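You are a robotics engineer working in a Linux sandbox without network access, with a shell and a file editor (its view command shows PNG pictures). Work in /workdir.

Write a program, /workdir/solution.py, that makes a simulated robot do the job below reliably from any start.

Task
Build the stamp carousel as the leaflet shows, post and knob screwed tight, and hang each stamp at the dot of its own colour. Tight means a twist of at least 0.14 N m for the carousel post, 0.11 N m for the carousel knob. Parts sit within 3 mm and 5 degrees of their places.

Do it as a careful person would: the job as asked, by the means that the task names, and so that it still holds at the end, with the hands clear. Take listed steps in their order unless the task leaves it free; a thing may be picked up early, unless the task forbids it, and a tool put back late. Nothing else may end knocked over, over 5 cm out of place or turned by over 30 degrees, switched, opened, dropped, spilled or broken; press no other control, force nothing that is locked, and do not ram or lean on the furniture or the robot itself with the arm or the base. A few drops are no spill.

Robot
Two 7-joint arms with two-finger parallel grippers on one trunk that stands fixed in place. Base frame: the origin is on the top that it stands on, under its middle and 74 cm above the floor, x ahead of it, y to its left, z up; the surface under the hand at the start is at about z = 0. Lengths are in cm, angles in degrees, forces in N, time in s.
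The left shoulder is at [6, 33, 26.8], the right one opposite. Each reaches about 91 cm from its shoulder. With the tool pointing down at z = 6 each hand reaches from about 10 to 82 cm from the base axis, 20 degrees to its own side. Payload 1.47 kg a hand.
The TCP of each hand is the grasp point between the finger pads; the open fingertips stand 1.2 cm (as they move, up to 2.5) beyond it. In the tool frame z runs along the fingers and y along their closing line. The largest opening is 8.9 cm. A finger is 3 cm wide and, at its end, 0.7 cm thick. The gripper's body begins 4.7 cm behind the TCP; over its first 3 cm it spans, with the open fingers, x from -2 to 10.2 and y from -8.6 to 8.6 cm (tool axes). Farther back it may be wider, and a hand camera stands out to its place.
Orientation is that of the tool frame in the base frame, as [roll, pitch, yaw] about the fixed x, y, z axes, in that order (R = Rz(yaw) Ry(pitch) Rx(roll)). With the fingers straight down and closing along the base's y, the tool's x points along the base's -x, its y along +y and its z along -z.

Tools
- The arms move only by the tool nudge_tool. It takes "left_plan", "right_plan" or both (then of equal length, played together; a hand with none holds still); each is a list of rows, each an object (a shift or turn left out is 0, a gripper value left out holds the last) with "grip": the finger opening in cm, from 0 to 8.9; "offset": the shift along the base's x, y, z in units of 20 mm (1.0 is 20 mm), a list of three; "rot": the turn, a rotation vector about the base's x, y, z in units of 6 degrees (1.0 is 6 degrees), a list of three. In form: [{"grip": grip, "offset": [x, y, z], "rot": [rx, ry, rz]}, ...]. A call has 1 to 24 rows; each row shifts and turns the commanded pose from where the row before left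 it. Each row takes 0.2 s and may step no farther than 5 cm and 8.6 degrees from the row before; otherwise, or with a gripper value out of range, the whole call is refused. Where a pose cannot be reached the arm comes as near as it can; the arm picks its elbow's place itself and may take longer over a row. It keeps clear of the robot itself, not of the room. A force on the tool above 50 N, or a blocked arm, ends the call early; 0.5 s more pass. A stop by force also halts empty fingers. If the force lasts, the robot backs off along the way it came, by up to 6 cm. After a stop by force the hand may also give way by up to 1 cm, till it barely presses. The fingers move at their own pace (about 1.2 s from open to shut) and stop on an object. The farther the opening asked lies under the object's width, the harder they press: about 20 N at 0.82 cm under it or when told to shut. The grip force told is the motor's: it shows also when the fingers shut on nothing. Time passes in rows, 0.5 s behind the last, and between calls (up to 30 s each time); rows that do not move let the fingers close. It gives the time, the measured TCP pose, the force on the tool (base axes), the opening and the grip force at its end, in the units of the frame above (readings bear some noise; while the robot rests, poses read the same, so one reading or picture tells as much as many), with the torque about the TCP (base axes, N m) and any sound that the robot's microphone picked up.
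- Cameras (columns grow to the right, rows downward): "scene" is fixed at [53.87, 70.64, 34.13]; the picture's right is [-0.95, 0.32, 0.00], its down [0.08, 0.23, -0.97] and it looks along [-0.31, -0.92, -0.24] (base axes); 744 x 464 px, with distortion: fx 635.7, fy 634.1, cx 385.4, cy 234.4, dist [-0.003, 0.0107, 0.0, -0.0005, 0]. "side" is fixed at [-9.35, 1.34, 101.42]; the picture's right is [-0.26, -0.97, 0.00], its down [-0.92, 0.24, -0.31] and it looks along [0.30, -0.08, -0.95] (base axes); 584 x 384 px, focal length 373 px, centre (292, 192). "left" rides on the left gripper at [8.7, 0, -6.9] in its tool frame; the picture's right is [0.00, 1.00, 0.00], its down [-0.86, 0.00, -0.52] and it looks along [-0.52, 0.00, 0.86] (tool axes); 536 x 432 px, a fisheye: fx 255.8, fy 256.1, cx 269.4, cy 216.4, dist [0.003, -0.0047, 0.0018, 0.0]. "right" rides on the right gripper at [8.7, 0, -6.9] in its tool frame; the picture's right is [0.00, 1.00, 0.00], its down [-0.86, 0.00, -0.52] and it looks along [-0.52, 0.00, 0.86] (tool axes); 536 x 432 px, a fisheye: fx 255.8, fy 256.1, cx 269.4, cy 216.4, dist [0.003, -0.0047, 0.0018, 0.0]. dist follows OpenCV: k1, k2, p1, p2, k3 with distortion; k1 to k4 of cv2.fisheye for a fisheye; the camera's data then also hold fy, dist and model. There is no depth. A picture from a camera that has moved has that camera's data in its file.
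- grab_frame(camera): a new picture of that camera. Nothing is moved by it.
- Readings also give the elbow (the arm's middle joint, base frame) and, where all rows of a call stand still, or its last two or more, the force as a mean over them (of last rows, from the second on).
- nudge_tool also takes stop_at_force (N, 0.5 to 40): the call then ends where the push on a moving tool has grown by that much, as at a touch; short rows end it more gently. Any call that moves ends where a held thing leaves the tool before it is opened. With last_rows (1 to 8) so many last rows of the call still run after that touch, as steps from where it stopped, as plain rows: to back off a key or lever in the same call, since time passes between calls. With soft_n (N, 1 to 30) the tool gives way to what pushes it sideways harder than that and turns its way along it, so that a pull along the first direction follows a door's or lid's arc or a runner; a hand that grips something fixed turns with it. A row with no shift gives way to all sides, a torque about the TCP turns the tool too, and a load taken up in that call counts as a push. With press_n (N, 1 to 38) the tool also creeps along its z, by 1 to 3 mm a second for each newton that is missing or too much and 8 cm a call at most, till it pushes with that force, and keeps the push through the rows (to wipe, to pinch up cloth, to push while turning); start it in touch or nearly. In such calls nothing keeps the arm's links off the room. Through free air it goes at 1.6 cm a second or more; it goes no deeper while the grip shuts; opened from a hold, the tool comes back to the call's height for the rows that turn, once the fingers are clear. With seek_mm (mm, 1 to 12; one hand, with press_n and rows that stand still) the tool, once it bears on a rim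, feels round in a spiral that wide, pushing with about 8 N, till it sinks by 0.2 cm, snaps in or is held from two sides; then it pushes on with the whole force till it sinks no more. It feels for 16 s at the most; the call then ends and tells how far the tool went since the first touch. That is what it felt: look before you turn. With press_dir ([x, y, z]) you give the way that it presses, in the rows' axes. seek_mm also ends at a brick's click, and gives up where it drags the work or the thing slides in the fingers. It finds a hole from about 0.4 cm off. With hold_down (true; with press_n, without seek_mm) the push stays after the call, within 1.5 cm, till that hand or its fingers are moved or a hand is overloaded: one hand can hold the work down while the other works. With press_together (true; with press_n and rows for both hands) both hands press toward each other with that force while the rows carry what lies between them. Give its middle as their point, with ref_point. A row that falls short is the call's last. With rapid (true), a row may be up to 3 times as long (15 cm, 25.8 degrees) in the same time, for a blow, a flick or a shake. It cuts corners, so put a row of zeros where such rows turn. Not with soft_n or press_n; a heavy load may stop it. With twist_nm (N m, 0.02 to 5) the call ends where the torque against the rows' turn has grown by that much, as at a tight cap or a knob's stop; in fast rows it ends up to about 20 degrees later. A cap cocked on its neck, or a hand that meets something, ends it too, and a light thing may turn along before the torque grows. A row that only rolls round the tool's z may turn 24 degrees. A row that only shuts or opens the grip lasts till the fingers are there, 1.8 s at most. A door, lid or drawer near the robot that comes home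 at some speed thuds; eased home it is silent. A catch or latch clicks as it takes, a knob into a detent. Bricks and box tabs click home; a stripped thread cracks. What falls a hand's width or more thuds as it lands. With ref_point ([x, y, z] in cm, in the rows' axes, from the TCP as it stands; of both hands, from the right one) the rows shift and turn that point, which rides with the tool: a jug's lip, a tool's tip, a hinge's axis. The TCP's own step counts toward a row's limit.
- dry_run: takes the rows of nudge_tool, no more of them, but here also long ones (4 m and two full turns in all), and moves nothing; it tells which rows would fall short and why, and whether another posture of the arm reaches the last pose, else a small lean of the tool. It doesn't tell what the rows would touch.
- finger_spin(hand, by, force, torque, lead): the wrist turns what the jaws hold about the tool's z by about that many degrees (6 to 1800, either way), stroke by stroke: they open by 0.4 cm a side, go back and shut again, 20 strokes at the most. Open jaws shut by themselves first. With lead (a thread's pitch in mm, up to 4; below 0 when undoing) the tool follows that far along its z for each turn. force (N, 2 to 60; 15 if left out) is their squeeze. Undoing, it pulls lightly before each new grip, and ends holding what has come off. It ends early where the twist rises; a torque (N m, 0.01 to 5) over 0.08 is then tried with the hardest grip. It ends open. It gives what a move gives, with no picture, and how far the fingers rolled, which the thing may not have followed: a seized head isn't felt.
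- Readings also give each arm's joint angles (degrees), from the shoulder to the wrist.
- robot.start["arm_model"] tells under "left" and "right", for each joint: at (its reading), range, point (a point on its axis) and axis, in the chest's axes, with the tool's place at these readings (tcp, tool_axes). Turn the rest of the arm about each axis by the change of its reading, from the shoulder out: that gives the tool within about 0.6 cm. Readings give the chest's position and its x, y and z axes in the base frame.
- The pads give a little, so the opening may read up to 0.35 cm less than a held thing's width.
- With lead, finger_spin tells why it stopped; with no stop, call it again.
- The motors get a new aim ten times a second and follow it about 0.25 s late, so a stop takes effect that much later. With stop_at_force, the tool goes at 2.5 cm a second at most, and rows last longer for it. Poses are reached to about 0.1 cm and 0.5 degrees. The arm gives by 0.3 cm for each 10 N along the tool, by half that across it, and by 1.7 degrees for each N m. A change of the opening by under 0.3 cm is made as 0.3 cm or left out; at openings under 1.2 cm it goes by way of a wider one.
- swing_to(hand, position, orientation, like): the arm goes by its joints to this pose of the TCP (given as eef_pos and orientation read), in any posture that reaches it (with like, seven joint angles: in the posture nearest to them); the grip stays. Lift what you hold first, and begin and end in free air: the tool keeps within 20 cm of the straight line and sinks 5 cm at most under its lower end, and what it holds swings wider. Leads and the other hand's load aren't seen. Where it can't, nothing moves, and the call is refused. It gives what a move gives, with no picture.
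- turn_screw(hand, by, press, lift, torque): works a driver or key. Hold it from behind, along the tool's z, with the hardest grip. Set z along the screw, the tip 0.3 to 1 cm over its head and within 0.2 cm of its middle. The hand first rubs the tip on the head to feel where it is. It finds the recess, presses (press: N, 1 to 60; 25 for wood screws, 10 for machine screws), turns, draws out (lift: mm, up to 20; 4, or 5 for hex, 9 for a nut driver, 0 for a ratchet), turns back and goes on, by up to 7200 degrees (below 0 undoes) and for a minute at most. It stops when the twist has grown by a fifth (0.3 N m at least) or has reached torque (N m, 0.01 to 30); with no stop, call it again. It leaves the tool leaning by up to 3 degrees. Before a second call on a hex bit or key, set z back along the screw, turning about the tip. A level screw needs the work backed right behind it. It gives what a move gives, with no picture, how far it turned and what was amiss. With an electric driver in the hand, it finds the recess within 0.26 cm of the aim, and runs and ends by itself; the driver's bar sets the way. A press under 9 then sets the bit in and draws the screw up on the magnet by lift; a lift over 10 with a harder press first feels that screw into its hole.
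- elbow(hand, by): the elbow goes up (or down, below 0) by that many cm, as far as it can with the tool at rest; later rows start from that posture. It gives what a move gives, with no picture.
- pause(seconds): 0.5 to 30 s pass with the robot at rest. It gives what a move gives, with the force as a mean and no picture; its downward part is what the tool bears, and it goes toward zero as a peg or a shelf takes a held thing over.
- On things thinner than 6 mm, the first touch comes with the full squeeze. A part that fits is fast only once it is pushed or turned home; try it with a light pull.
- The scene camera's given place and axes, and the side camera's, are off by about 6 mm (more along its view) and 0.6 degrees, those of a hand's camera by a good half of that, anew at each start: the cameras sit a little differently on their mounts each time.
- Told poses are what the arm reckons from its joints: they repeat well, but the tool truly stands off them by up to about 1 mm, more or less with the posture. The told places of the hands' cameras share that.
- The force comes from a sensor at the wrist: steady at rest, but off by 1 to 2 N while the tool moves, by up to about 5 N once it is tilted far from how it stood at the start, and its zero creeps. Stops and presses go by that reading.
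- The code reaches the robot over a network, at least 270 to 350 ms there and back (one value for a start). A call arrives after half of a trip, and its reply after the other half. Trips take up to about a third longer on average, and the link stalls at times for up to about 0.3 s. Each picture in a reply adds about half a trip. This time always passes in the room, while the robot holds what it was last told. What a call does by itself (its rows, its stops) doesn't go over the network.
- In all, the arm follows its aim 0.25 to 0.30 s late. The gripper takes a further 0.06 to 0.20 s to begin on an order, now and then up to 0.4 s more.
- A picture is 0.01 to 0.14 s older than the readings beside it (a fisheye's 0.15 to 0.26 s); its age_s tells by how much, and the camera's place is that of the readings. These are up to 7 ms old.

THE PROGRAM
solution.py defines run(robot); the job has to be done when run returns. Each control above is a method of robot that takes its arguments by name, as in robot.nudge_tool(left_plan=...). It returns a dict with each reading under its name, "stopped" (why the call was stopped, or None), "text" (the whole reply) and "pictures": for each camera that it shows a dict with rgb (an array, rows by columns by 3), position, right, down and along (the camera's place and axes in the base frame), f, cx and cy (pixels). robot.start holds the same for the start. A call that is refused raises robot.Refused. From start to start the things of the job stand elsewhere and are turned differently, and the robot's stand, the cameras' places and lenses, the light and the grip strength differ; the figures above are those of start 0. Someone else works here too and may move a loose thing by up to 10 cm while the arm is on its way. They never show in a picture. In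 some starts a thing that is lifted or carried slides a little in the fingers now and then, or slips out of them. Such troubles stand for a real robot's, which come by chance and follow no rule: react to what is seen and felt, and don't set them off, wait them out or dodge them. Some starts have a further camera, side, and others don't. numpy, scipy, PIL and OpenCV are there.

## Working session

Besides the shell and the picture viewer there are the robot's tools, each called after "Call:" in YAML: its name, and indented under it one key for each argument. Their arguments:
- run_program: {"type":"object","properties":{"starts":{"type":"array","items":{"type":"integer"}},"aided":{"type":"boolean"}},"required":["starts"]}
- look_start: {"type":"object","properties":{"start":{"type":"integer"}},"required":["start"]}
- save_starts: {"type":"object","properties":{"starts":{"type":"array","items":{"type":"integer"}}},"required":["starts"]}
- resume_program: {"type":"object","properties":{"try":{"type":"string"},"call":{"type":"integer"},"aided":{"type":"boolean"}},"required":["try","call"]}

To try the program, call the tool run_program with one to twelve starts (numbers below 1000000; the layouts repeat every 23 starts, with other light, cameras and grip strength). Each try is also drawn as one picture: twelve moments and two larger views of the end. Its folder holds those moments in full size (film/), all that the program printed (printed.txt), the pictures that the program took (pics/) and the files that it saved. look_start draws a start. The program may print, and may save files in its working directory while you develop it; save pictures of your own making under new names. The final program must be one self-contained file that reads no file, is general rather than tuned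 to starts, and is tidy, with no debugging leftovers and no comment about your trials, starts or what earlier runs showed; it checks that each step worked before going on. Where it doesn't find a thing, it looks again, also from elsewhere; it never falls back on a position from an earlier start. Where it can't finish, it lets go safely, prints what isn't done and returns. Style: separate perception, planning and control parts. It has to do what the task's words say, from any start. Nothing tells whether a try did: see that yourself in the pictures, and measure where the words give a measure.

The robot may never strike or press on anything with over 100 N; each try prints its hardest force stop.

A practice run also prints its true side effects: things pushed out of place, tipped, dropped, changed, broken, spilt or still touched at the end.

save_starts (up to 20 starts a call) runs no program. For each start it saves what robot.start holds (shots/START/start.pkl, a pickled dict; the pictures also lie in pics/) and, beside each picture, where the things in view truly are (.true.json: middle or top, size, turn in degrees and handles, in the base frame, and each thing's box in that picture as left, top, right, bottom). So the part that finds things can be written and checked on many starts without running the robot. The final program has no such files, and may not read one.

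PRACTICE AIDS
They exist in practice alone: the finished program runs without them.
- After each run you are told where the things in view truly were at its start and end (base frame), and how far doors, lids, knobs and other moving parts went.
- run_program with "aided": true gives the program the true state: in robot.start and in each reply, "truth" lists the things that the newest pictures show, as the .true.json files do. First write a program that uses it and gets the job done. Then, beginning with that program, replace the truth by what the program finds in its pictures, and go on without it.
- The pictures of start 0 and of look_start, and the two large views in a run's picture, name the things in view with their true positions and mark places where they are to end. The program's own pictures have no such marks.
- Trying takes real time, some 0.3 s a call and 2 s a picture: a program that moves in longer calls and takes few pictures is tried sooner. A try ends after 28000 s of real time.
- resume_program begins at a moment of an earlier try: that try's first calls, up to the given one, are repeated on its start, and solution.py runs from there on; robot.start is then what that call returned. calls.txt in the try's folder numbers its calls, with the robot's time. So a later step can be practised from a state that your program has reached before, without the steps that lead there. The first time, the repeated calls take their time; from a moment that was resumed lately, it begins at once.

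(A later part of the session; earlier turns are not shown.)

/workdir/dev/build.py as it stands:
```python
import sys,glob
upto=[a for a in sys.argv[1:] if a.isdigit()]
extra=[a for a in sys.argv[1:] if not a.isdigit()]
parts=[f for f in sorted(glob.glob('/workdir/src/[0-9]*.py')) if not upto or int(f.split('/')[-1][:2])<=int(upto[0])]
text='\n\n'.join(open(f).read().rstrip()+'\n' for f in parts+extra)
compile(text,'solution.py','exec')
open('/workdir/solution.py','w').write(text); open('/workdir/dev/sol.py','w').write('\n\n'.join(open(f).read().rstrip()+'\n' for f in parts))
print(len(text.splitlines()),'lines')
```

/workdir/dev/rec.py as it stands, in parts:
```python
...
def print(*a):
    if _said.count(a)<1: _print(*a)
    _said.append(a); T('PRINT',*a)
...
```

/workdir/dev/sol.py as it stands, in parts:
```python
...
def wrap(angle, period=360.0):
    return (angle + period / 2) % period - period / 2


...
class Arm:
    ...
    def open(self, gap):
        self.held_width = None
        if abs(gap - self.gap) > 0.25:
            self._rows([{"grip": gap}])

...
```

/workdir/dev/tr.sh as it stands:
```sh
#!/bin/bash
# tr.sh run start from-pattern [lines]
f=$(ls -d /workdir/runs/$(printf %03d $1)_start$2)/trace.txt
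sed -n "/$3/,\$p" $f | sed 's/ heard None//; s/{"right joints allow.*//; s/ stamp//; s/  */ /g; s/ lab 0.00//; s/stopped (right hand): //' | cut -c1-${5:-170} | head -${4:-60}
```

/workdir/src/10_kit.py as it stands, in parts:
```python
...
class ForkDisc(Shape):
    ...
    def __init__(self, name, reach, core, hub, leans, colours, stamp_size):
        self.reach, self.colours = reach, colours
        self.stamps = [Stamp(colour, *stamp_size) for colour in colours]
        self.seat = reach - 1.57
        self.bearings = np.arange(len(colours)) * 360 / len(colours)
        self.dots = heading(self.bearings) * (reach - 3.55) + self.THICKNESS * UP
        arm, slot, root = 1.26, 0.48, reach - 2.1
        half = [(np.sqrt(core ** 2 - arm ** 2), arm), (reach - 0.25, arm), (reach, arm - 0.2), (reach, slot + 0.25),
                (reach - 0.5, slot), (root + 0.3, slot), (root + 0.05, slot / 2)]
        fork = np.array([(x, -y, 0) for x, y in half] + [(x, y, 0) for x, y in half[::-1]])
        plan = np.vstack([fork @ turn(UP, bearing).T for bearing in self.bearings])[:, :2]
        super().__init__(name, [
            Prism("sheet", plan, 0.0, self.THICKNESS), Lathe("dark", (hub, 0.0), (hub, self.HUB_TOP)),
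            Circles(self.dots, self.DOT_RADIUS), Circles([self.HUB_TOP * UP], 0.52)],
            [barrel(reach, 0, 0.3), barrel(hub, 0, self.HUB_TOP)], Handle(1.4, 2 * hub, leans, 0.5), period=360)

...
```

```bash
cd /workdir/dev && cat > t_mean.py <<'E'
from pv import *
import re,collections
first=collections.defaultdict(list); last=collections.defaultdict(list); rows=[]
for n in sys.argv[1:]:
  for d in glob.glob('/workdir/runs/%03d_start*'%int(n)):
    tr=open(d+'/trace.txt').read(); F={};Lx={}; tk={}
    for line in tr.split('\n'):
        m=re.search(r'take (\w+) stamp .* side (\S+) lean (\S+)',line)
        if m: tk[m[1]]=(float(m[2]),float(m[3]))
        m=re.search(r'mounted (\w+) stamp True rel \[(.*?)\] \[(.*?)\]',line)
        if m:
            v=np.r_[[float(x) for x in m[2].split()][:2],float(m[3].split()[2])]
            if m[1] not in F and m[1] in tk: rows.append((*tk[m[1]],*v))
            F.setdefault(m[1],v); Lx[m[1]]=v
    for k in F: first[k].append(F[k]); last[k].append(Lx[k])
for k in first: print('%-7s'%k,len(first[k]),np.mean(first[k],0),np.std(first[k],0),'| last',np.mean(last[k],0),np.std(last[k],0),np.max(last[k],0)[0].round(2),np.min(last[k],0)[0].round(2))
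rows=np.array(rows)
for lean in np.unique(rows[:,1]):
    r=rows[rows[:,1]==lean]; print(lean,len(r),r[:,2:].mean(0),r[:,2:].std(0))
for lo in range(0,181,30):
    r=rows[(abs(wrap(rows[:,0]))>=lo)&(abs(wrap(rows[:,0]))<lo+30)]
    if len(r): print('side',lo,len(r),r[:,2:].mean(0),r[:,2:].std(0))
a=np.concatenate([np.array(v)[:,0] for v in last.values()]); print(np.histogram(a,np.arange(-.2,.31,.04))[0])
E
python3 t_mean.py 31 32 33
```

```text
blue    26 [ 0.02  0.   -0.19] [0.11 0.05 0.82] | last [ 0.   -0.02 -1.82] [0.12 0.07 4.21] 0.33 -0.14
purple  26 [ 0.03 -0.    0.25] [0.08 0.05 2.02] | last [0.04 0.01 0.35] [0.2  0.07 2.56] 0.89 -0.14
white   26 [ 0.06 -0.01  0.09] [0.14 0.06 0.95] | last [-0.   -0.01 -1.58] [0.14 0.06 5.08] 0.43 -0.12
black   26 [ 0.02 -0.   -0.13] [0.1  0.05 0.83] | last [-0.01  0.01 -0.19] [0.09 0.06 4.38] 0.26 -0.11
orange  26 [ 0.03 -0.   -0.2 ] [0.08 0.06 1.11] | last [ 0.02 -0.02  0.15] [0.13 0.06 5.8 ] 0.32 -0.14
red     26 [ 0.02 -0.   -0.4 ] [0.07 0.04 1.03] | last [-0.03  0.02  0.08] [0.07 0.06 1.34] 0.14 -0.12
green   26 [ 0.02  0.02 -0.18] [0.07 0.04 0.56] | last [-0.03  0.02 -1.14] [0.07 0.05 5.7 ] 0.11 -0.13
yellow  26 [ 0.04  0.   -0.14] [0.09 0.05 0.77] | last [ 0.01 -0.01 -0.86] [0.09 0.06 2.71] 0.33 -0.12
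teal    21 [ 0.06  0.01 -0.7 ] [0.08 0.05 2.43] | last [0.01 0.01 0.27] [0.07 0.06 1.48] 0.15 -0.1
grey    21 [ 0.08 -0.01  0.13] [0.1  0.09 2.11] | last [ 0.03 -0.01  0.1 ] [0.08 0.06 1.07] 0.15 -0.16
brown   21 [ 0.03 -0.   -0.25] [0.06 0.06 1.81] | last [ 0.03 -0.    0.53] [0.09 0.05 1.73] 0.2 -0.16
pink    21 [0.01 0.01 0.23] [0.1  0.05 1.99] | last [-0.03  0.01 -0.01] [0.1  0.05 1.19] 0.16 -0.17
-55.0 4 [0.17 0.1  2.82] [0.17 0.17 1.83]
-40.0 25 [ 0.05 -0.    0.39] [0.1  0.05 1.11]
-20.0 53 [ 0.01 -0.    0.25] [0.09 0.05 1.74]
0.0 198 [ 0.04  0.   -0.33] [0.09 0.05 1.31]
20.0 6 [ 0.04 -0.03 -0.53] [0.09 0.06 2.17]
40.0 5 [ 0.    0.01 -0.7 ] [0.04 0.03 0.83]
45.0 1 [-0.07 -0.03  1.87] [0. 0. 0.]
side 0 130 [ 0.07 -0.   -0.07] [0.09 0.06 1.11]
side 30 26 [0.07 0.03 0.56] [0.09 0.09 1.63]
side 60 14 [-0.01  0.   -0.37] [0.07 0.05 1.57]
side 90 17 [-0.01 -0.01  0.55] [0.07 0.05 2.16]
side 120 2 [-0.02 -0.01 -2.08] [0.02 0.07 1.82]
side 150 68 [-0.03  0.   -0.22] [0.06 0.04 1.17]
side 180 35 [ 0.05  0.   -0.74] [0.1  0.04 2.08]
[ 1 15 68 49 36 31 34 25 18  5  1  2]
```

```bash
cd /workdir && cat dev/ed.py && sed -i 's/self.seat = reach - 1.57/self.seat = reach - 1.6/' src/10_kit.py && python3 dev/build.py dev/rec.py
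```

```text
def sub(p,a,b):
    p='/workdir/'+p; s=open(p).read(); assert s.count(a)==1,(p,a,s.count(a)); open(p,'w').write(s.replace(a,b))
def cut(p,a,b,new):
    p='/workdir/'+p; s=open(p).read(); i=s.index(a); j=s.index(b,i) if b else len(s); open(p,'w').write(s[:i]+new+s[j:])
2465 lines
```

Call:
run_program:
  starts: [24,25,26,27,31,32,33,35,36,37,39,41]
  aided: true

```text
start 24: the program did not end by itself; ended at 108 s after 43 calls; force stops 0; side effects: stamp green is still touched; picture: runs/034_start24/film.png
truly, at the start (base frame, cm): carousel foot middle [31.1, -3.7, 1.4], turned -89.0 degrees; spacer tube middle [43.9, -8.7, 3.1], turned 58.0 degrees; large fork disc middle [40.5, 18.1, 1.1], turned -93.0 degrees; black knob stamp middle [27.9, 16.6, 3.4], turned -80.0 degrees; yellow knob stamp middle [16.9, 21.1, 3.4], turned 117.0 degrees; blue knob stamp middle [23.1, -15.9, 3.4], turned -93.0 degrees; orange knob stamp middle [14.7, -3.5, 3.4], turned -25.0 degrees; white knob stamp middle [6.5, -22.9, 3.4], turned 131.0 degrees; green knob stamp middle [29.0, -14.3, 3.4], turned -79.0 degrees; purple knob stamp middle [15.1, -10.8, 3.4], turned -44.0 degrees; red knob stamp middle [22.6, 24.9, 3.4], turned 76.0 degrees; small fork disc middle [44.6, -22.7, 1.1], turned 94.0 degrees; pink knob stamp middle [32.8, -20.5, 3.1], turned 123.0 degrees; teal knob stamp middle [17.6, 4.1, 3.1], turned -54.0 degrees; brown knob stamp middle [21.8, -29.2, 3.1], turned -129.0 degrees; grey knob stamp middle [9.7, 9.7, 3.1], turned -51.0 degrees
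truly, at the end (base frame, cm): carousel foot middle [31.1, -3.7, 1.4], turned -89.0 degrees; spacer tube middle [43.9, -8.7, 3.1], turned 58.0 degrees; large fork disc middle [40.5, 18.1, 1.1], turned -93.0 degrees; black knob stamp middle [27.9, 16.6, 3.4], turned -80.0 degrees; yellow knob stamp middle [16.9, 21.1, 3.4], turned 117.0 degrees; blue knob stamp middle [23.1, -15.9, 3.4], turned -93.0 degrees; orange knob stamp middle [14.7, -3.5, 3.4], turned -25.0 degrees; white knob stamp middle [6.5, -22.9, 3.4], turned 131.0 degrees; green knob stamp middle [29.0, -14.3, 11.2], turned -79.0 degrees; purple knob stamp middle [15.1, -10.8, 3.4], turned -44.0 degrees; red knob stamp middle [22.6, 24.9, 3.4], turned 76.0 degrees; small fork disc middle [44.6, -22.7, 1.1], turned 94.0 degrees; pink knob stamp middle [32.8, -20.5, 3.1], turned 123.0 degrees; teal knob stamp middle [17.6, 4.1, 3.1], turned -54.0 degrees; brown knob stamp middle [21.8, -29.2, 3.1], turned -129.0 degrees; grey knob stamp middle [9.7, 9.7, 3.1], turned -51.0 degrees

start 25: the program ran to its end; ended at 1679 s after 712 calls; force stops 0; side effects: none; picture: runs/034_start25/film.png
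truly, at the start (base frame, cm): carousel foot middle [32.8, -4.4, 1.4], turned -90.0 degrees; spacer tube middle [14.2, -14.6, 3.1], turned 59.0 degrees; large fork disc middle [40.4, 12.7, 1.1], turned -93.0 degrees; black knob stamp middle [25.2, 15.8, 3.4], turned 174.0 degrees; yellow knob stamp middle [18.9, 18.3, 3.4], turned -107.0 degrees; blue knob stamp middle [27.5, -17.7, 3.4], turned 95.0 degrees; orange knob stamp middle [8.9, 10.4, 3.4], turned -27.0 degrees; white knob stamp middle [25.5, -36.7, 3.4], turned 162.0 degrees; green knob stamp middle [19.8, -11.9, 3.4], turned -61.0 degrees; purple knob stamp middle [6.4, -13.9, 3.4], turned -131.0 degrees; red knob stamp middle [25.3, 22.7, 3.4], turned -116.0 degrees; small fork disc middle [38.8, -21.9, 1.1], turned -92.0 degrees; pink knob stamp middle [18.7, -25.4, 3.1], turned -69.0 degrees; teal knob stamp middle [27.1, 9.6, 3.1], turned -121.0 degrees; brown knob stamp middle [33.9, -33.5, 3.1], turned -78.0 degrees; grey knob stamp middle [5.2, 16.1, 3.1], turned -159.0 degrees
truly, at the end (base frame, cm): carousel foot middle [32.7, -4.4, 1.4], turned -90.0 degrees; spacer tube middle [32.7, -4.4, 12.9], turned 97.0 degrees; large fork disc middle [32.7, -4.4, 8.7], turned -104.0 degrees; black knob stamp middle [26.3, -2.9, 6.7], turned -103.0 degrees; yellow knob stamp middle [27.2, -7.7, 6.7], turned -59.0 degrees; blue knob stamp middle [31.2, -10.8, 6.7], turned -14.0 degrees; orange knob stamp middle [36.0, -9.9, 6.7], turned 32.0 degrees; white knob stamp middle [39.0, -5.9, 6.7], turned 77.0 degrees; green knob stamp middle [38.2, -1.1, 6.7], turned 122.0 degrees; purple knob stamp middle [34.1, 1.9, 6.7], turned 167.0 degrees; red knob stamp middle [29.3, 1.2, 6.7], turned -148.0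 degrees; small fork disc middle [32.7, -4.4, 17.1], turned -103.0 degrees; pink knob stamp middle [28.3, -3.3, 15.4], turned -104.0 degrees; teal knob stamp middle [31.6, -8.9, 15.4], turned -13.0 degrees; brown knob stamp middle [37.1, -5.5, 15.4], turned 76.0 degrees; grey knob stamp middle [33.7, -0.1, 15.4], turned 166.0 degrees
Trying to make room round the foot: the fingers did not find the knob.
Trying to put the large disc on: the part slipped out of the fingers.
Trying to hang the black stamp: the black stamp hangs off its place.
Trying to hang the pink stamp: the carousel is no longer in its place.
The carousel is built and all stamps hang.
cpu 158 s, calls 712

start 26: the program ran to its end; ended at 1463 s after 647 calls; force stops 0; side effects: none; picture: runs/034_start26/film.png
truly, at the start (base frame, cm): carousel foot middle [33.7, -24.8, 1.4], turned -95.0 degrees; spacer tube middle [45.3, -28.1, 4.3], turned -122.0 degrees; large fork disc middle [43.4, -5.6, 1.1], turned -91.0 degrees; black knob stamp middle [26.1, -4.4, 3.4], turned -16.0 degrees; yellow knob stamp middle [14.4, 3.9, 3.4], turned 28.0 degrees; blue knob stamp middle [28.8, -35.9, 3.4], turned -87.0 degrees; orange knob stamp middle [17.3, -18.9, 3.4], turned 129.0 degrees; white knob stamp middle [4.8, -45.2, 3.4], turned -10.0 degrees; green knob stamp middle [21.2, -42.9, 3.4], turned -76.0 degrees; purple knob stamp middle [21.1, -35.4, 3.4], turned 32.0 degrees; red knob stamp middle [23.7, 5.3, 3.4], turned 114.0 degrees; small fork disc middle [44.3, -42.2, 1.1], turned -111.0 degrees; pink knob stamp middle [24.1, -54.0, 3.1], turned 72.0 degrees; teal knob stamp middle [26.7, -14.1, 3.1], turned -103.0 degrees; brown knob stamp middle [28.9, -43.3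, 3.1], turned 55.0 degrees; grey knob stamp middle [8.6, -20.7, 3.1], turned 148.0 degrees
truly, at the end (base frame, cm): carousel foot middle [33.7, -24.8, 1.4], turned -101.0 degrees; spacer tube middle [33.7, -24.8, 12.9], turned -168.0 degrees; large fork disc middle [33.7, -24.8, 8.7], turned -125.0 degrees; black knob stamp middle [28.3, -21.2, 6.7], turned -126.0 degrees; yellow knob stamp middle [27.3, -26.0, 6.7], turned -81.0 degrees; blue knob stamp middle [30.0, -30.2, 6.7], turned -34.0 degrees; orange knob stamp middle [34.8, -31.3, 6.7], turned 9.0 degrees; white knob stamp middle [38.9, -28.6, 6.7], turned 56.0 degrees; green knob stamp middle [40.1, -23.7, 6.7], turned 99.0 degrees; purple knob stamp middle [37.5, -19.5, 6.7], turned 145.0 degrees; red knob stamp middle [32.7, -18.5, 6.7], turned -170.0 degrees; small fork disc middle [33.7, -24.8, 17.1], turned -125.0 degrees; pink knob stamp middle [29.9, -22.3, 15.4], turned -126.0 degrees; teal knob stamp middle [31.1, -28.5, 15.4], turned -35.0 degrees; brown knob stamp middle [37.5, -27.4, 15.4], turned 54.0 degrees; grey knob stamp middle [36.2, -21.0, 15.4], turned 146.0 degrees
The carousel is built and all stamps hang.
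cpu 118 s, calls 647

start 27: the program ran to its end; ended at 1549 s after 670 calls; force stops 0; side effects: none; picture: runs/034_start27/film.png
truly, at the start (base frame, cm): carousel foot middle [36.6, -21.4, 1.4], turned 12.0 degrees; spacer tube middle [17.6, -31.2, 3.1], turned 65.0 degrees; large fork disc middle [38.7, -0.2, 1.1], turned 179.0 degrees; black knob stamp middle [26.5, -1.7, 3.4], turned -72.0 degrees; yellow knob stamp middle [13.8, -0.6, 3.4], turned 74.0 degrees; blue knob stamp middle [26.9, -37.8, 3.4], turned -27.0 degrees; orange knob stamp middle [9.5, -13.8, 3.4], turned 153.0 degrees; white knob stamp middle [27.6, -57.3, 3.4], turned -77.0 degrees; green knob stamp middle [28.9, -44.1, 3.4], turned 163.0 degrees; purple knob stamp middle [15.2, -41.3, 3.4], turned -72.0 degrees; red knob stamp middle [24.4, 4.7, 3.4], turned -111.0 degrees; small fork disc middle [43.7, -36.9, 1.1], turned -92.0 degrees; pink knob stamp middle [26.9, -49.5, 3.1], turned -10.0 degrees; teal knob stamp middle [19.2, -13.9, 3.1], turned 159.0 degrees; brown knob stamp middle [42.0, -50.2, 3.1], turned -92.0 degrees; grey knob stamp middle [24.6, -10.5, 3.1], turned 115.0 degrees
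truly, at the end (base frame, cm): carousel foot middle [36.6, -21.4, 1.4], turned 12.0 degrees; spacer tube middle [36.6, -21.3, 12.9], turned 17.0 degrees; large fork disc middle [36.6, -21.4, 8.7], turned 134.0 degrees; black knob stamp middle [41.3, -16.8, 6.7], turned 135.0 degrees; yellow knob stamp middle [36.8, -14.9, 6.7], turned 178.0 degrees; blue knob stamp middle [32.1, -16.7, 6.7], turned -135.0 degrees; orange knob stamp middle [30.1, -21.2, 6.7], turned -91.0 degrees; white knob stamp middle [32.0, -25.9, 6.7], turned -46.0 degrees; green knob stamp middle [36.4, -27.9, 6.7], turned -1.0 degrees; purple knob stamp middle [41.2, -26.0, 6.7], turned 44.0 degrees; red knob stamp middle [43.1, -21.5, 6.7], turned 89.0 degrees; small fork disc middle [36.6, -21.4, 17.1], turned 133.0 degrees; pink knob stamp middle [39.9, -18.4, 15.4], turned 134.0 degrees; teal knob stamp middle [33.6, -18.1, 15.4], turned -135.0 degrees; brown knob stamp middle [33.4, -24.5, 15.4], turned -47.0 degrees; grey knob stamp middle [39.8, -24.6, 15.4], turned 44.0 degrees
Trying to make room round the foot: the fingers did not find the knob.
Trying to hang the red stamp: the red stamp hangs off its place.
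Trying to hang the brown stamp: the part slipped out of the fingers.
Trying to hang the brown stamp: the arm has no free way there.
The carousel is built and all stamps hang.
cpu 134 s, calls 670

start 31: the program ran to its end; ended at 1558 s after 678 calls; force stops 0; side effects: none; picture: runs/034_start31/film.png
truly, at the start (base frame, cm): carousel foot middle [33.4, -11.1, 1.4], turned -86.0 degrees; spacer tube middle [42.4, -8.1, 3.1], turned -37.0 degrees; large fork disc middle [40.9, 6.3, 1.1], turned -87.0 degrees; black knob stamp middle [22.2, 10.3, 3.4], turned -89.0 degrees; yellow knob stamp middle [18.8, 16.9, 3.4], turned -25.0 degrees; blue knob stamp middle [21.4, -15.1, 3.4], turned 145.0 degrees; orange knob stamp middle [16.8, -1.6, 3.4], turned -27.0 degrees; white knob stamp middle [14.3, -39.9, 3.4], turned 38.0 degrees; green knob stamp middle [27.5, -31.8, 3.4], turned -60.0 degrees; purple knob stamp middle [28.2, -24.0, 3.4], turned 170.0 degrees; red knob stamp middle [27.8, 13.4, 3.4], turned 169.0 degrees; small fork disc middle [42.4, -28.6, 1.1], turned -127.0 degrees; pink knob stamp middle [13.8, -24.0, 3.1], turned 51.0 degrees; teal knob stamp middle [23.7, 0.9, 3.1], turned -79.0 degrees; brown knob stamp middle [20.3, -41.5, 3.1], turned -90.0 degrees; grey knob stamp middle [10.7, 3.7, 3.1], turned 137.0 degrees
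truly, at the end (base frame, cm): carousel foot middle [33.4, -11.1, 1.4], turned -91.0 degrees; spacer tube middle [33.4, -11.1, 12.9], turned -22.0 degrees; large fork disc middle [33.4, -11.1, 8.7], turned -84.0 degrees; black knob stamp middle [26.9, -11.7, 6.7], turned -86.0 degrees; yellow knob stamp middle [29.4, -16.1, 6.7], turned -39.0 degrees; blue knob stamp middle [34.1, -17.6, 6.7], turned 5.0 degrees; orange knob stamp middle [38.4, -15.1, 6.7], turned 51.0 degrees; white knob stamp middle [39.8, -10.4, 6.7], turned 96.0 degrees; green knob stamp middle [37.5, -5.9, 6.7], turned 138.0 degrees; purple knob stamp middle [32.8, -4.7, 6.7], turned -174.0 degrees; red knob stamp middle [28.4, -6.9, 6.7], turned -129.0 degrees; small fork disc middle [33.4, -11.1, 17.1], turned -84.0 degrees; pink knob stamp middle [28.8, -11.5, 15.4], turned -83.0 degrees; teal knob stamp middle [33.9, -15.6, 15.4], turned 6.0 degrees; brown knob stamp middle [37.9, -10.6, 15.4], turned 95.0 degrees; grey knob stamp middle [33.0, -6.4, 15.4], turned -175.0 degrees
Trying to put the large disc on: the fingers did not find the large disc.
Trying to hang the white stamp: the arm has no free way there.
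Trying to hang the grey stamp: the grey stamp hangs off its place.
Trying to hang the pink stamp: the arm has no free way there.
The carousel is built and all stamps hang.
cpu 141 s, calls 678

start 32: the program ran to its end; ended at 1418 s after 601 calls; force stops 0; side effects: none; picture: runs/034_start32/film.png
truly, at the start (base frame, cm): carousel foot middle [32.3, -9.4, 1.4], turned -97.0 degrees; spacer tube middle [20.7, -5.7, 3.1], turned 77.0 degrees; large fork disc middle [39.5, 7.4, 1.1], turned -88.0 degrees; black knob stamp middle [21.8, 10.7, 3.4], turned -122.0 degrees; yellow knob stamp middle [24.6, 17.5, 3.4], turned 48.0 degrees; blue knob stamp middle [30.2, -21.8, 3.4], turned -81.0 degrees; orange knob stamp middle [17.3, 1.8, 3.4], turned -174.0 degrees; white knob stamp middle [23.1, -23.8, 3.4], turned 159.0 degrees; green knob stamp middle [28.3, -30.5, 3.4], turned -22.0 degrees; purple knob stamp middle [9.5, -15.8, 3.4], turned -160.0 degrees; red knob stamp middle [32.7, 21.0, 3.4], turned 113.0 degrees; small fork disc middle [42.2, -31.9, 1.1], turned -113.0 degrees; pink knob stamp middle [4.5, -18.7, 3.1], turned -96.0 degrees; teal knob stamp middle [27.0, 4.8, 3.1], turned 65.0 degrees; brown knob stamp middle [29.2, -38.4, 3.1], turned 96.0 degrees; grey knob stamp middle [10.5, 4.3, 3.1], turned 169.0 degrees
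truly, at the end (base frame, cm): carousel foot middle [32.3, -9.4, 1.4], turned -97.0 degrees; spacer tube middle [32.3, -9.4, 12.9], turned 37.0 degrees; large fork disc middle [32.3, -9.4, 8.7], turned -120.0 degrees; black knob stamp middle [26.7, -6.2, 6.7], turned -119.0 degrees; yellow knob stamp middle [26.1, -11.2, 6.7], turned -75.0 degrees; blue knob stamp middle [29.2, -15.1, 6.7], turned -30.0 degrees; orange knob stamp middle [34.1, -15.8, 6.7], turned 15.0 degrees; white knob stamp middle [38.0, -12.7, 6.7], turned 60.0 degrees; green knob stamp middle [38.7, -7.8, 6.7], turned 106.0 degrees; purple knob stamp middle [35.7, -3.8, 6.7], turned 150.0 degrees; red knob stamp middle [30.6, -3.1, 6.7], turned -167.0 degrees; small fork disc middle [32.3, -9.4, 17.1], turned -121.0 degrees; pink knob stamp middle [28.5, -7.1, 15.4], turned -122.0 degrees; teal knob stamp middle [30.1, -13.3, 15.4], turned -31.0 degrees; brown knob stamp middle [36.2, -11.7, 15.4], turned 60.0 degrees; grey knob stamp middle [34.6, -5.5, 15.4], turned 149.0 degrees
The carousel is built and all stamps hang.
cpu 117 s, calls 601

start 33: the program ran to its end; ended at 1559 s after 582 calls; force stops 0; side effects: none; picture: runs/034_start33/film.png
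truly, at the start (base frame, cm): carousel foot middle [27.6, -4.4, 1.4], turned 176.0 degrees; spacer tube middle [39.4, -8.9, 3.1], turned -141.0 degrees; large fork disc middle [38.2, 16.4, 1.1], turned -82.0 degrees; black knob stamp middle [24.8, 14.2, 3.4], turned -162.0 degrees; yellow knob stamp middle [13.8, 15.1, 3.4], turned 14.0 degrees; blue knob stamp middle [32.4, -15.6, 3.4], turned -136.0 degrees; orange knob stamp middle [10.8, -5.9, 3.4], turned -99.0 degrees; white knob stamp middle [5.8, -23.4, 3.4], turned 48.0 degrees; green knob stamp middle [30.4, -21.9, 3.4], turned 105.0 degrees; purple knob stamp middle [24.9, -26.0, 3.4], turned -16.0 degrees; red knob stamp middle [22.8, 23.6, 3.4], turned 130.0 degrees; small fork disc middle [43.6, -23.5, 1.1], turned 95.0 degrees; pink knob stamp middle [16.8, -11.8, 3.1], turned -47.0 degrees; teal knob stamp middle [19.4, 5.7, 3.1], turned -78.0 degrees; brown knob stamp middle [18.9, -34.4, 3.1], turned 162.0 degrees; grey knob stamp middle [9.6, 2.7, 3.1], turned 124.0 degrees
truly, at the end (base frame, cm): carousel foot middle [27.6, -4.4, 1.4], turned 176.0 degrees; spacer tube middle [27.6, -4.4, 12.9], turned -168.0 degrees; large fork disc middle [27.6, -4.4, 8.7], turned -166.0 degrees; black knob stamp middle [26.1, 1.9, 6.7], turned -166.0 degrees; yellow knob stamp middle [22.1, -1.1, 6.7], turned -122.0 degrees; blue knob stamp middle [21.3, -5.9, 6.7], turned -77.0 degrees; orange knob stamp middle [24.3, -9.9, 6.7], turned -32.0 degrees; white knob stamp middle [29.0, -10.7, 6.7], turned 14.0 degrees; green knob stamp middle [33.2, -7.8, 6.7], turned 59.0 degrees; purple knob stamp middle [33.9, -2.9, 6.7], turned 102.0 degrees; red knob stamp middle [30.9, 1.1, 6.7], turned 148.0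 degrees; small fork disc middle [27.6, -4.4, 17.1], turned -167.0 degrees; pink knob stamp middle [26.5, -0.1, 15.4], turned -167.0 degrees; teal knob stamp middle [23.2, -5.4, 15.4], turned -78.0 degrees; brown knob stamp middle [28.5, -8.9, 15.4], turned 14.0 degrees; grey knob stamp middle [32.1, -3.5, 15.4], turned 101.0 degrees
Trying to hang the white stamp: the arm has no free way there.
The carousel is built and all stamps hang.
cpu 108 s, calls 582

start 35: the program ran to its end; ended at 1598 s after 651 calls; force stops 0; side effects: none; picture: runs/034_start35/film.png
truly, at the start (base frame, cm): carousel foot middle [32.0, -16.2, 1.4], turned -97.0 degrees; spacer tube middle [14.4, -26.0, 3.1], turned -174.0 degrees; large fork disc middle [42.8, 0.8, 1.1], turned -100.0 degrees; black knob stamp middle [29.5, 6.7, 3.4], turned -83.0 degrees; yellow knob stamp middle [8.1, 8.8, 3.4], turned 137.0 degrees; blue knob stamp middle [34.4, -32.7, 3.4], turned -164.0 degrees; orange knob stamp middle [22.4, 2.5, 3.4], turned -58.0 degrees; white knob stamp middle [7.6, -42.5, 3.4], turned 144.0 degrees; green knob stamp middle [19.1, -39.9, 3.4], turned -79.0 degrees; purple knob stamp middle [13.6, -12.0, 3.4], turned -97.0 degrees; red knob stamp middle [20.8, 14.3, 3.4], turned 132.0 degrees; small fork disc middle [38.5, -45.8, 1.1], turned 35.0 degrees; pink knob stamp middle [19.2, -32.3, 3.1], turned -123.0 degrees; teal knob stamp middle [21.7, -15.9, 3.1], turned 161.0 degrees; brown knob stamp middle [13.7, -46.0, 3.1], turned 79.0 degrees; grey knob stamp middle [10.8, -1.6, 3.1], turned 176.0 degrees
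truly, at the end (base frame, cm): carousel foot middle [32.0, -16.3, 1.4], turned -98.0 degrees; spacer tube middle [31.9, -16.3, 12.9], turned -145.0 degrees; large fork disc middle [32.0, -16.3, 8.7], turned -126.0 degrees; black knob stamp middle [26.7, -12.4, 6.7], turned -125.0 degrees; yellow knob stamp middle [25.6, -17.3, 6.7], turned -81.0 degrees; blue knob stamp middle [28.2, -21.6, 6.7], turned -35.0 degrees; orange knob stamp middle [33.0, -22.7, 6.7], turned 10.0 degrees; white knob stamp middle [37.2, -20.1, 6.7], turned 54.0 degrees; green knob stamp middle [38.4, -15.3, 6.7], turned 99.0 degrees; purple knob stamp middle [35.8, -11.1, 6.7], turned 144.0 degrees; red knob stamp middle [31.0, -9.9, 6.7], turned -171.0 degrees; small fork disc middle [32.0, -16.3, 17.1], turned -126.0 degrees; pink knob stamp middle [28.4, -13.7, 15.4], turned -127.0 degrees; teal knob stamp middle [29.3, -19.9, 15.4], turned -37.0 degrees; brown knob stamp middle [35.8, -19.0, 15.4], turned 55.0 degrees; grey knob stamp middle [34.6, -12.8, 15.4], turned 146.0 degrees
Trying to hang the white stamp: the arm has no free way there.
Trying to hang the green stamp: the arm has no free way there.
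The carousel is built and all stamps hang.
cpu 206 s, calls 651

start 36: the program ran to its end; ended at 1385 s after 556 calls; force stops 0; side effects: none; picture: runs/034_start36/film.png
truly, at the start (base frame, cm): carousel foot middle [33.2, -13.5, 1.4], turned 177.0 degrees; spacer tube middle [35.5, -43.8, 3.1], turned -60.0 degrees; large fork disc middle [40.5, 3.9, 1.1], turned -92.0 degrees; black knob stamp middle [26.8, 4.5, 3.4], turned 7.0 degrees; yellow knob stamp middle [20.4, 12.1, 3.4], turned -120.0 degrees; blue knob stamp middle [22.2, -13.7, 3.4], turned 30.0 degrees; orange knob stamp middle [15.0, -6.6, 3.4], turned -32.0 degrees; white knob stamp middle [9.2, -44.7, 3.4], turned -52.0 degrees; green knob stamp middle [25.8, -25.0, 3.4], turned -20.0 degrees; purple knob stamp middle [7.3, -17.6, 3.4], turned 171.0 degrees; red knob stamp middle [42.9, 17.0, 3.4], turned 164.0 degrees; small fork disc middle [41.7, -33.2, 1.1], turned -86.0 degrees; pink knob stamp middle [20.4, -42.9, 3.1], turned 173.0 degrees; teal knob stamp middle [23.9, -3.7, 3.1], turned -105.0 degrees; brown knob stamp middle [19.6, -34.0, 3.1], turned 151.0 degrees; grey knob stamp middle [10.0, 3.0, 3.1], turned -108.0 degrees
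truly, at the end (base frame, cm): carousel foot middle [33.0, -13.5, 1.4], turned 179.0 degrees; spacer tube middle [33.1, -13.5, 12.9], turned -31.0 degrees; large fork disc middle [33.0, -13.5, 8.7], turned -111.0 degrees; black knob stamp middle [27.0, -11.2, 6.7], turned -111.0 degrees; yellow knob stamp middle [27.2, -16.2, 6.7], turned -68.0 degrees; blue knob stamp middle [30.8, -19.6, 6.7], turned -20.0 degrees; orange knob stamp middle [35.7, -19.4, 6.7], turned 24.0 degrees; white knob stamp middle [39.2, -15.9, 6.7], turned 68.0 degrees; green knob stamp middle [39.1, -10.9, 6.7], turned 114.0 degrees; purple knob stamp middle [35.4, -7.4, 6.7], turned 159.0 degrees; red knob stamp middle [30.5, -7.6, 6.7], turned -155.0 degrees; small fork disc middle [33.1, -13.5, 17.1], turned -113.0 degrees; pink knob stamp middle [28.8, -11.6, 15.4], turned -112.0 degrees; teal knob stamp middle [31.3, -17.6, 15.4], turned -24.0 degrees; brown knob stamp middle [37.2, -15.3, 15.4], turned 64.0 degrees; grey knob stamp middle [34.8, -9.4, 15.4], turned 157.0 degrees
Trying to hang the white stamp: the arm has no free way there.
The carousel is built and all stamps hang.
cpu 132 s, calls 556

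start 37: the program ran to its end; ended at 1444 s after 617 calls; force stops 0; side effects: none; picture: runs/034_start37/film.png
truly, at the start (base frame, cm): carousel foot middle [37.8, -28.8, 1.4], turned -69.0 degrees; spacer tube middle [26.6, -25.4, 3.1], turned -16.0 degrees; large fork disc middle [44.3, -10.4, 1.1], turned -84.0 degrees; black knob stamp middle [27.4, -15.8, 3.4], turned -67.0 degrees; yellow knob stamp middle [3.3, -10.8, 3.4], turned 61.0 degrees; blue knob stamp middle [29.9, -42.8, 3.4], turned -92.0 degrees; orange knob stamp middle [21.6, -16.0, 3.4], turned -161.0 degrees; white knob stamp middle [13.9, -44.2, 3.4], turned -165.0 degrees; green knob stamp middle [35.0, -43.7, 3.4], turned -71.0 degrees; purple knob stamp middle [23.8, -36.1, 3.4], turned -139.0 degrees; red knob stamp middle [22.7, -3.3, 3.4], turned 19.0 degrees; small fork disc middle [45.4, -55.5, 1.1], turned 3.0 degrees; pink knob stamp middle [18.8, -38.9, 3.1], turned -96.0 degrees; teal knob stamp middle [48.1, -25.1, 3.1], turned 88.0 degrees; brown knob stamp middle [32.8, -62.7, 3.1], turned 73.0 degrees; grey knob stamp middle [29.3, -5.5, 3.1], turned -75.0 degrees
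truly, at the end (base frame, cm): carousel foot middle [37.8, -28.7, 1.4], turned -69.0 degrees; spacer tube middle [37.8, -28.7, 12.9], turned 0.0 degrees; large fork disc middle [37.8, -28.7, 8.7], turned -110.0 degrees; black knob stamp middle [31.7, -26.6, 6.7], turned -110.0 degrees; yellow knob stamp middle [31.9, -31.4, 6.7], turned -65.0 degrees; blue knob stamp middle [35.6, -34.7, 6.7], turned -22.0 degrees; orange knob stamp middle [40.6, -34.5, 6.7], turned 25.0 degrees; white knob stamp middle [43.9, -31.0, 6.7], turned 70.0 degrees; green knob stamp middle [43.6, -25.9, 6.7], turned 115.0 degrees; purple knob stamp middle [40.1, -22.6, 6.7], turned 161.0 degrees; red knob stamp middle [35.1, -22.8, 6.7], turned -155.0 degrees; small fork disc middle [37.8, -28.7, 17.1], turned -110.0 degrees; pink knob stamp middle [33.6, -27.2, 15.4], turned -110.0 degrees; teal knob stamp middle [36.2, -32.9, 15.4], turned -20.0 degrees; brown knob stamp middle [42.1, -30.3, 15.4], turned 70.0 degrees; grey knob stamp middle [39.3, -24.5, 15.4], turned 160.0 degrees
Trying to put the large disc on: the fingers did not find the large disc.
The carousel is built and all stamps hang.
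cpu 124 s, calls 617

start 39: the program ran to its end; ended at 1861 s after 832 calls; force stops 0; side effects: none; picture: runs/034_start39/film.png
truly, at the start (base frame, cm): carousel foot middle [35.9, -25.4, 1.4], turned -96.0 degrees; spacer tube middle [41.3, -50.4, 3.1], turned -90.0 degrees; large fork disc middle [43.2, -8.0, 1.1], turned -96.0 degrees; black knob stamp middle [23.6, -18.5, 3.4], turned 71.0 degrees; yellow knob stamp middle [12.0, -5.9, 3.4], turned 134.0 degrees; blue knob stamp middle [24.9, -34.0, 3.4], turned -94.0 degrees; orange knob stamp middle [22.0, -12.5, 3.4], turned -161.0 degrees; white knob stamp middle [11.8, -58.9, 3.4], turned 121.0 degrees; green knob stamp middle [38.6, -45.2, 3.4], turned -80.0 degrees; purple knob stamp middle [25.1, -27.8, 3.4], turned -62.0 degrees; red knob stamp middle [29.7, -1.9, 3.4], turned -122.0 degrees; small fork disc middle [35.1, -59.4, 1.1], turned -6.0 degrees; pink knob stamp middle [16.4, -52.2, 3.1], turned 150.0 degrees; teal knob stamp middle [18.2, -20.0, 3.1], turned -122.0 degrees; brown knob stamp middle [10.5, -41.3, 3.1], turned 70.0 degrees; grey knob stamp middle [19.2, 1.2, 3.1], turned 124.0 degrees
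truly, at the end (base frame, cm): carousel foot middle [35.8, -25.5, 1.4], turned -97.0 degrees; spacer tube middle [35.8, -25.5, 12.9], turned -70.0 degrees; large fork disc middle [35.8, -25.5, 8.7], turned -120.0 degrees; black knob stamp middle [30.2, -22.3, 6.7], turned -120.0 degrees; yellow knob stamp middle [29.4, -27.3, 6.7], turned -75.0 degrees; blue knob stamp middle [32.6, -31.1, 6.7], turned -30.0 degrees; orange knob stamp middle [37.5, -31.9, 6.7], turned 15.0 degrees; white knob stamp middle [41.4, -28.8, 6.7], turned 61.0 degrees; green knob stamp middle [42.1, -23.8, 6.7], turned 105.0 degrees; purple knob stamp middle [39.0, -19.9, 6.7], turned 150.0 degrees; red knob stamp middle [34.1, -19.3, 6.7], turned -165.0 degrees; small fork disc middle [35.8, -25.5, 17.1], turned -120.0 degrees; pink knob stamp middle [31.9, -23.2, 15.4], turned -120.0 degrees; teal knob stamp middle [33.6, -29.4, 15.4], turned -31.0 degrees; brown knob stamp middle [39.8, -27.8, 15.4], turned 59.0 degrees; grey knob stamp middle [38.2, -21.6, 15.4], turned 149.0 degrees
Trying to screw the post tight: the post does not take the twist.
Trying to hang the brown stamp: the arm has no free way there.
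Trying to hang the pink stamp: the pink stamp hangs off its place.
The carousel is built and all stamps hang.
cpu 113 s, calls 832

start 41: the program ran to its end; ended at 1993 s after 843 calls; force stops 0; side effects: none; picture: runs/034_start41/film.png
truly, at the start (base frame, cm): carousel foot middle [30.3, -2.1, 1.4], turned -86.0 degrees; spacer tube middle [16.3, 8.9, 3.1], turned 79.0 degrees; large fork disc middle [37.7, 15.8, 1.1], turned -86.0 degrees; black knob stamp middle [25.1, 20.7, 3.4], turned -64.0 degrees; yellow knob stamp middle [6.2, 14.6, 3.4], turned -47.0 degrees; blue knob stamp middle [24.7, -16.6, 3.4], turned 8.0 degrees; orange knob stamp middle [21.0, 8.2, 3.4], turned 127.0 degrees; white knob stamp middle [21.5, -27.9, 3.4], turned -7.0 degrees; green knob stamp middle [31.1, -12.2, 3.4], turned 44.0 degrees; purple knob stamp middle [12.3, -9.2, 3.4], turned 142.0 degrees; red knob stamp middle [31.5, 27.4, 3.4], turned 174.0 degrees; small fork disc middle [49.0, -27.8, 1.1], turned 57.0 degrees; pink knob stamp middle [4.8, -13.7, 3.1], turned -60.0 degrees; teal knob stamp middle [26.3, 10.0, 3.1], turned 138.0 degrees; brown knob stamp middle [22.8, -22.8, 3.1], turned -116.0 degrees; grey knob stamp middle [9.7, 5.8, 3.1], turned -113.0 degrees
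truly, at the end (base frame, cm): carousel foot middle [30.3, -2.1, 1.4], turned -87.0 degrees; spacer tube middle [16.3, 8.9, 3.1], turned 79.0 degrees; large fork disc middle [30.3, -2.2, 8.7], turned -100.0 degrees; black knob stamp middle [23.8, -1.1, 6.7], turned -103.0 degrees; yellow knob stamp middle [25.0, -5.9, 6.7], turned -53.0 degrees; blue knob stamp middle [32.0, 21.2, 3.4], turned 136.0 degrees; orange knob stamp middle [34.0, -7.5, 6.7], turned 34.0 degrees; white knob stamp middle [36.8, -3.3, 6.7], turned 80.0 degrees; green knob stamp middle [35.6, 1.6, 6.7], turned 125.0 degrees; purple knob stamp middle [31.5, 4.2, 6.7], turned 170.0 degrees; red knob stamp middle [26.4, 3.3, 6.7], turned -145.0 degrees; small fork disc middle [49.0, -27.8, 1.1], turned 57.0 degrees; pink knob stamp middle [4.8, -13.7, 3.1], turned -60.0 degrees; teal knob stamp middle [26.3, 10.0, 3.1], turned 138.0 degrees; brown knob stamp middle [22.8, -22.8, 3.1], turned -116.0 degrees; grey knob stamp middle [9.7, 5.8, 3.1], turned -113.0 degrees
Trying to put the post on: the post is no longer in its place.
Trying to hang the blue stamp: the part slipped out of the fingers.
Trying to hang the blue stamp: the arm has no free way there.
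Trying to hang the purple stamp: the purple stamp hangs off its place.
Trying to hang the red stamp: the part slipped out of the fingers.
Stopping: not all stamps would go to their places.
Not done: spacer not in place, small disc not in place, knob not in place, blue stamp not in place, teal stamp not in place, brown stamp not in place, grey stamp not in place, pink stamp not in place, knob not tight.
cpu 262 s, calls 843
```

```bash
cd /workdir; ls runs/034_start24; cat runs/034_start24/printed.txt | tail -20; tail -8 runs/034_start24/trace.txt | cut -c1-200; tail -4 runs/034_start24/calls.txt | cut -c1-300; echo; grep -E "blue|PRINT" runs/034_start41/trace.txt | cut -c1-230 | head -70
```

```text
calls.txt
film
film.png
pics
printed.txt
solution.py
trace.txt
[2] ===== make room round the foot cpu 0 clock 0.0
[2] work with right
[32] stock: missing [] lying [] changed [] leaflet 53.7
[36] refit green stamp True d [-0.05 -0.01  0.  ] yaw 179.2 tilt 0.0 sup 0.72 paint 1.02 lab 0.29
[39] refit green stamp True d [-0.01 -0.02  0.  ] yaw -0.1 tilt 0.0 sup 0.74 paint 1.02 lab 0.59
[39] take green stamp [ 28.95 -14.31   0.  ] y-169.2 t0.0 side 180 lean 0 w 2.2 exit 1
40 99.5 s nudge_tool
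41 102.1 s nudge_tool
42 103.8 s nudge_tool
43 107.8 s nudge_tool

[71] PRINT Trying to put the post on: the post is no longer in its place.
[220] ===== hang the blue stamp cpu 62 clock 545.5
[223] refit blue stamp True d [-0.07  0.12  0.  ] yaw -0.4 tilt 0.0 sup 0.72 paint 1.04 lab 1.77
[223] take blue stamp [ 24.71 -16.48   0.  ] y-82.8 t0.0 side 0 lean 0 w 2.2 exit 1
[227] PRINT Trying to hang the blue stamp: the part slipped out of the fingers.
[256] stock: missing [] lying ['blue stamp'] changed [('blue stamp', '[ 27.75 -14.42   2.2 ] y-49.5 t100.8')] leaflet 51.1
[260] refit blue stamp True d [-0.02 -0.08 -0.  ] yaw 0.2 tilt 100.8 sup 0.74 paint 1.07 lab 0.35
[260] take blue stamp [ 27.73 -14.49   2.2 ] y-49.3 t100.8 side -90 lean 105 w 1.9 exit 3
[270] inhand blue stamp d [-0.04  0.02 -0.01] [-1.47  1.37 -0.31] sup 0.66
[272] release blue stamp off [-0.06  0.08  0.02] F [0.1 0.  0.2]
[273] PRINT Trying to hang the blue stamp: the arm has no free way there.
[278] refit blue stamp True d [-0.13  0.18  0.  ] yaw -0.3 tilt 100.8 sup 0.73 paint 0.97 lab 0.35
[278] take blue stamp [35.87 14.17  2.2 ] y-0.3 t100.8 side -90 lean -90 w 2.2 exit 1
[285] inhand blue stamp d [0.02 0.04 0.  ] [0.06 0.59 0.13] sup 0.60
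[287] release blue stamp off [-0.03  0.03  0.03] F [ 0.1 -0.3  0.5]
[288] PRINT Trying to hang the blue stamp: the arm has no free way there.
[292] refit blue stamp True d [ 0.02  0.05 -0.  ] yaw 0.4 tilt 100.8 sup 0.65 paint 0.99 lab 0.35
[292] take blue stamp [36.02 14.03  2.2 ] y0.4 t100.8 side -90 lean -90 w 2.2 exit 1
[299] inhand blue stamp d [0.11 0.04 0.  ] [0.08 0.77 0.06] sup 0.64
[301] release blue stamp off [-0.02  0.09  0.05] F [ 0.2 -0.4  0.4]
[302] PRINT Trying to hang the blue stamp: the arm has no free way there.
[306] refit blue stamp True d [-0.04  0.12 -0.  ] yaw -0.4 tilt 100.8 sup 0.68 paint 0.97 lab 0.35
[306] take blue stamp [35.96 14.11  2.2 ] y-0.4 t100.8 side -90 lean -90 w 2.2 exit 1
[313] inhand blue stamp d [0.05 0.04 0.  ] [-0.33  0.8   0.02] sup 0.65
[315] release blue stamp off [-0.06 -0.02  0.06] F [ 0.3 -0.2  0.2]
[316] PRINT Trying to hang the blue stamp: the arm has no free way there.
[320] refit blue stamp True d [-0.    0.04 -0.  ] yaw 0.2 tilt 100.8 sup 0.67 paint 1.00 lab 0.35
[320] take blue stamp [36.   14.03  2.2 ] y0.2 t100.8 side -90 lean -90 w 2.2 exit 1
[327] inhand blue stamp d [0.1  0.05 0.  ] [0.5  0.46 0.11] sup 0.63
[329] release blue stamp off [-0.01  0.07  0.08] F [-0.1 -0.1  0.3]
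[330] PRINT Trying to hang the blue stamp: the arm has no free way there.
[334] refit blue stamp True d [-0.03  0.09 -0.  ] yaw -0.2 tilt 100.8 sup 0.72 paint 0.98 lab 0.35
[334] take blue stamp [35.97 14.07  2.2 ] y-0.2 t100.8 side -90 lean -90 w 2.2 exit 1
[341] inhand blue stamp d [ 0.04  0.03 -0.  ] [0.58 0.9  0.04] sup 0.73
[343] release blue stamp off [-0.05  0.05  0.09] F [ 0.  -0.3  0.4]
[344] PRINT Trying to hang the blue stamp: the arm has no free way there.
[348] refit blue stamp True d [-0.08  0.05 -0.  ] yaw -0.8 tilt 100.8 sup 0.67 paint 0.99 lab 0.35
[348] take blue stamp [35.92 14.03  2.2 ] y-0.8 t100.8 side -90 lean -90 w 2.2 exit 1
[355] inhand blue stamp d [0.08 0.06 0.  ] [0.71 0.69 0.16] sup 0.67
[357] release blue stamp off [ 0.04 -0.    0.11] F [-0.2 -0.2  0.2]
[358] PRINT Trying to hang the blue stamp: the arm has no free way there.
[383] PRINT Trying to hang the purple stamp: the purple stamp hangs off its place.
[468] PRINT Trying to hang the red stamp: the part slipped out of the fingers.
[496] stock: missing [] lying ['blue stamp'] changed [('red stamp', '[31.65 27.43  0.  ] y88.9 t0.0')] leaflet 51.1
[573] ===== hang the blue stamp cpu 163 clock 1320.6
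[577] refit blue stamp True d [-0.06  0.04 -0.  ] yaw -0.0 tilt 100.8 sup 0.65 paint 0.99 lab 0.56
[577] take blue stamp [36.02 14.03  2.2 ] y-0.8 t100.8 side -90 lean -90 w 2.2 exit 1
[584] inhand blue stamp d [-0.05  0.02  0.  ] [-0.27  0.3   0.02] sup 0.55
[586] release blue stamp off [-0.01  0.03  0.  ] F [-0.1  0.1  0.2]
[587] PRINT Trying to hang the blue stamp: the arm has no free way there.
[591] refit blue stamp True d [-0.01 -0.01 -0.  ] yaw -0.0 tilt 100.8 sup 0.66 paint 0.99 lab 0.56
[591] take blue stamp [31.99 17.97  2.2 ] y-0.0 t100.8 side -90 lean -90 w 2.2 exit 1
[598] inhand blue stamp d [0.   0.04 0.  ] [1.06 0.65 0.16] sup 0.59
[600] release blue stamp off [0.11 0.04 0.03] F [-0.1 -0.1  0.1]
[601] PRINT Trying to hang the blue stamp: the arm has no free way there.
[605] refit blue stamp True d [ 0.02  0.04 -0.  ] yaw -0.9 tilt 100.8 sup 0.65 paint 0.98 lab 0.56
[605] take blue stamp [32.02 18.02  2.2 ] y-0.9 t100.8 side -90 lean -90 w 2.2 exit 1
[612] inhand blue stamp d [0.01 0.03 0.  ] [0.32 0.51 0.12] sup 0.53
[614] release blue stamp off [-0.05  0.02  0.05] F [0.1 0.  0.5]
[615] PRINT Trying to hang the blue stamp: the arm has no free way there.
[619] refit blue stamp True d [-0.09  0.01 -0.  ] yaw -0.7 tilt 100.8 sup 0.66 paint 0.99 lab 0.56
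[619] take blue stamp [31.91 17.99  2.2 ] y-0.7 t100.8 side -90 lean -90 w 2.2 exit 1
[626] inhand blue stamp d [-0.05  0.02  0.  ] [-0.41  0.45  0.12] sup 0.50
[628] release blue stamp off [-0.03 -0.08  0.  ] F [0.1 0.2 0.2]
[629] PRINT Trying to hang the blue stamp: the arm has no free way there.
[633] refit blue stamp True d [ 0.01 -0.12 -0.  ] yaw 0.0 tilt 100.8 sup 0.69 paint 1.01 lab 0.56
[633] take blue stamp [32.01 17.87  2.2 ] y0.0 t100.8 side -90 lean -90 w 2.2 exit 1
[640] inhand blue stamp d [ 0.28  0.05 -0.  ] [-5.25  0.27  0.3 ] sup 0.47
[642] release blue stamp off [-0.07  0.05  0.88] F [ 0.3  0.2 -0.8]
[643] PRINT Trying to hang the blue stamp: the arm has no free way there.
```

```bash
cd /workdir && dev/tr.sh 34 39 "put the post on" 75 150 | awk '!/wrench/ || NR%6==0'
```

```text
[46] ===== put the post on cpu 40 clock 121.7
[52] refit post True d [-0.01 -0.04 0. ] yaw 0.0 tilt 0.0 sup 0.71 paint 0.82
[52] take post [ 46.66 -25.59 1.2 ] y-0.0 t0.0 side -150 lean 0 w 1.0 exit 1
[59] inhand post d [ 0. 0.06 -0.12] [-0. 0.17 0. ] sup 0.68
[59] refit foot True d [ 0.02 0.03 -0. ] yaw 0.0 tilt 0.0 sup 0.88 paint 1.07
[69] ~ nudge_tool stopped in row 3 (right hand): the force on the tool changed by as muc [35.86, -25.42, 15.71] [-0.2, 0.2, 0.1] {}
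[69] lower 0.63 xy [-0.03 -0.01] F [-0.2 0.2 0.1]
[75] caught True [[1.7, -2.5, -3.7], [-2.5, 3.1, -2.5]]
[75] release post off [-0.04 0.01 0.63] F [ 0.2 0.6 -3. ]
[76] ===== screw the post tight cpu 42 clock 175.5
[77] ~ finger_spin [35.94, -25.43, 15.57] [-0.1, 0.1, -0.7] {'fingers rolled': 900.0, 'strokes': 6}
[78] ~ finger_spin the twist at the wrist rose to the torque asked for [35.87, -25.39, 15.42] [0.2, 0.1, -0.4] {'fingers rolled': 493.0, 'strokes': 5}
[84] refit foot True d [-0.05 -0.04 -0. ] yaw 0.0 tilt 0.0 sup 0.87 paint 1.08
[97] wrench 0.133 0.101 F [0.1 0.1 0. ]
[109] wrench 0.083 0.052 F [0.4 3.5 0.6]
[116] refit foot True d [-0. 0.01 -0. ] yaw 0.0 tilt 0.0 sup 0.88 paint 1.08
[127] wrench 0.201 0.142 F [0.1 0.4 0.1]
[139] wrench 0.156 0.135 F [ 0.6 0.4 -0.4]
[148] refit foot True d [-0.01 0. -0. ] yaw 0.0 tilt 0.0 sup 0.85 paint 1.08
[157] wrench 0.158 0.127 F [-2.6 1.4 0.4]
[169] wrench 0.138 0.108 F [-0.4 3.8 0.5]
[180] refit foot True d [ 0. -0.01 -0. ] yaw 0.0 tilt 0.0 sup 0.89 paint 1.08
[187] wrench 0.189 0.160 F [-0.2 0.2 0. ]
[199] wrench 0.057 0.026 F [-1.1 3. 0.6]
[208] PRINT Trying to screw the post tight: the post does not take the twist.
[214] refit foot True d [ 0.06 -0.02 -0. ] yaw 0.0 tilt 0.0 sup 0.96 paint 1.08
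[218] ~ finger_spin the twist at the wrist rose to the torque asked for [35.85, -25.44, 15.16] [-0.4, 0.4, -0.6] {'fingers rolled': 157.0, 'strokes': 
[224] refit foot True d [-0.07 0. -0. ] yaw 0.0 tilt 0.0 sup 0.91 paint 1.08
[235] wrench 0.124 0.101 F [-1.4 4.1 0.7]
```

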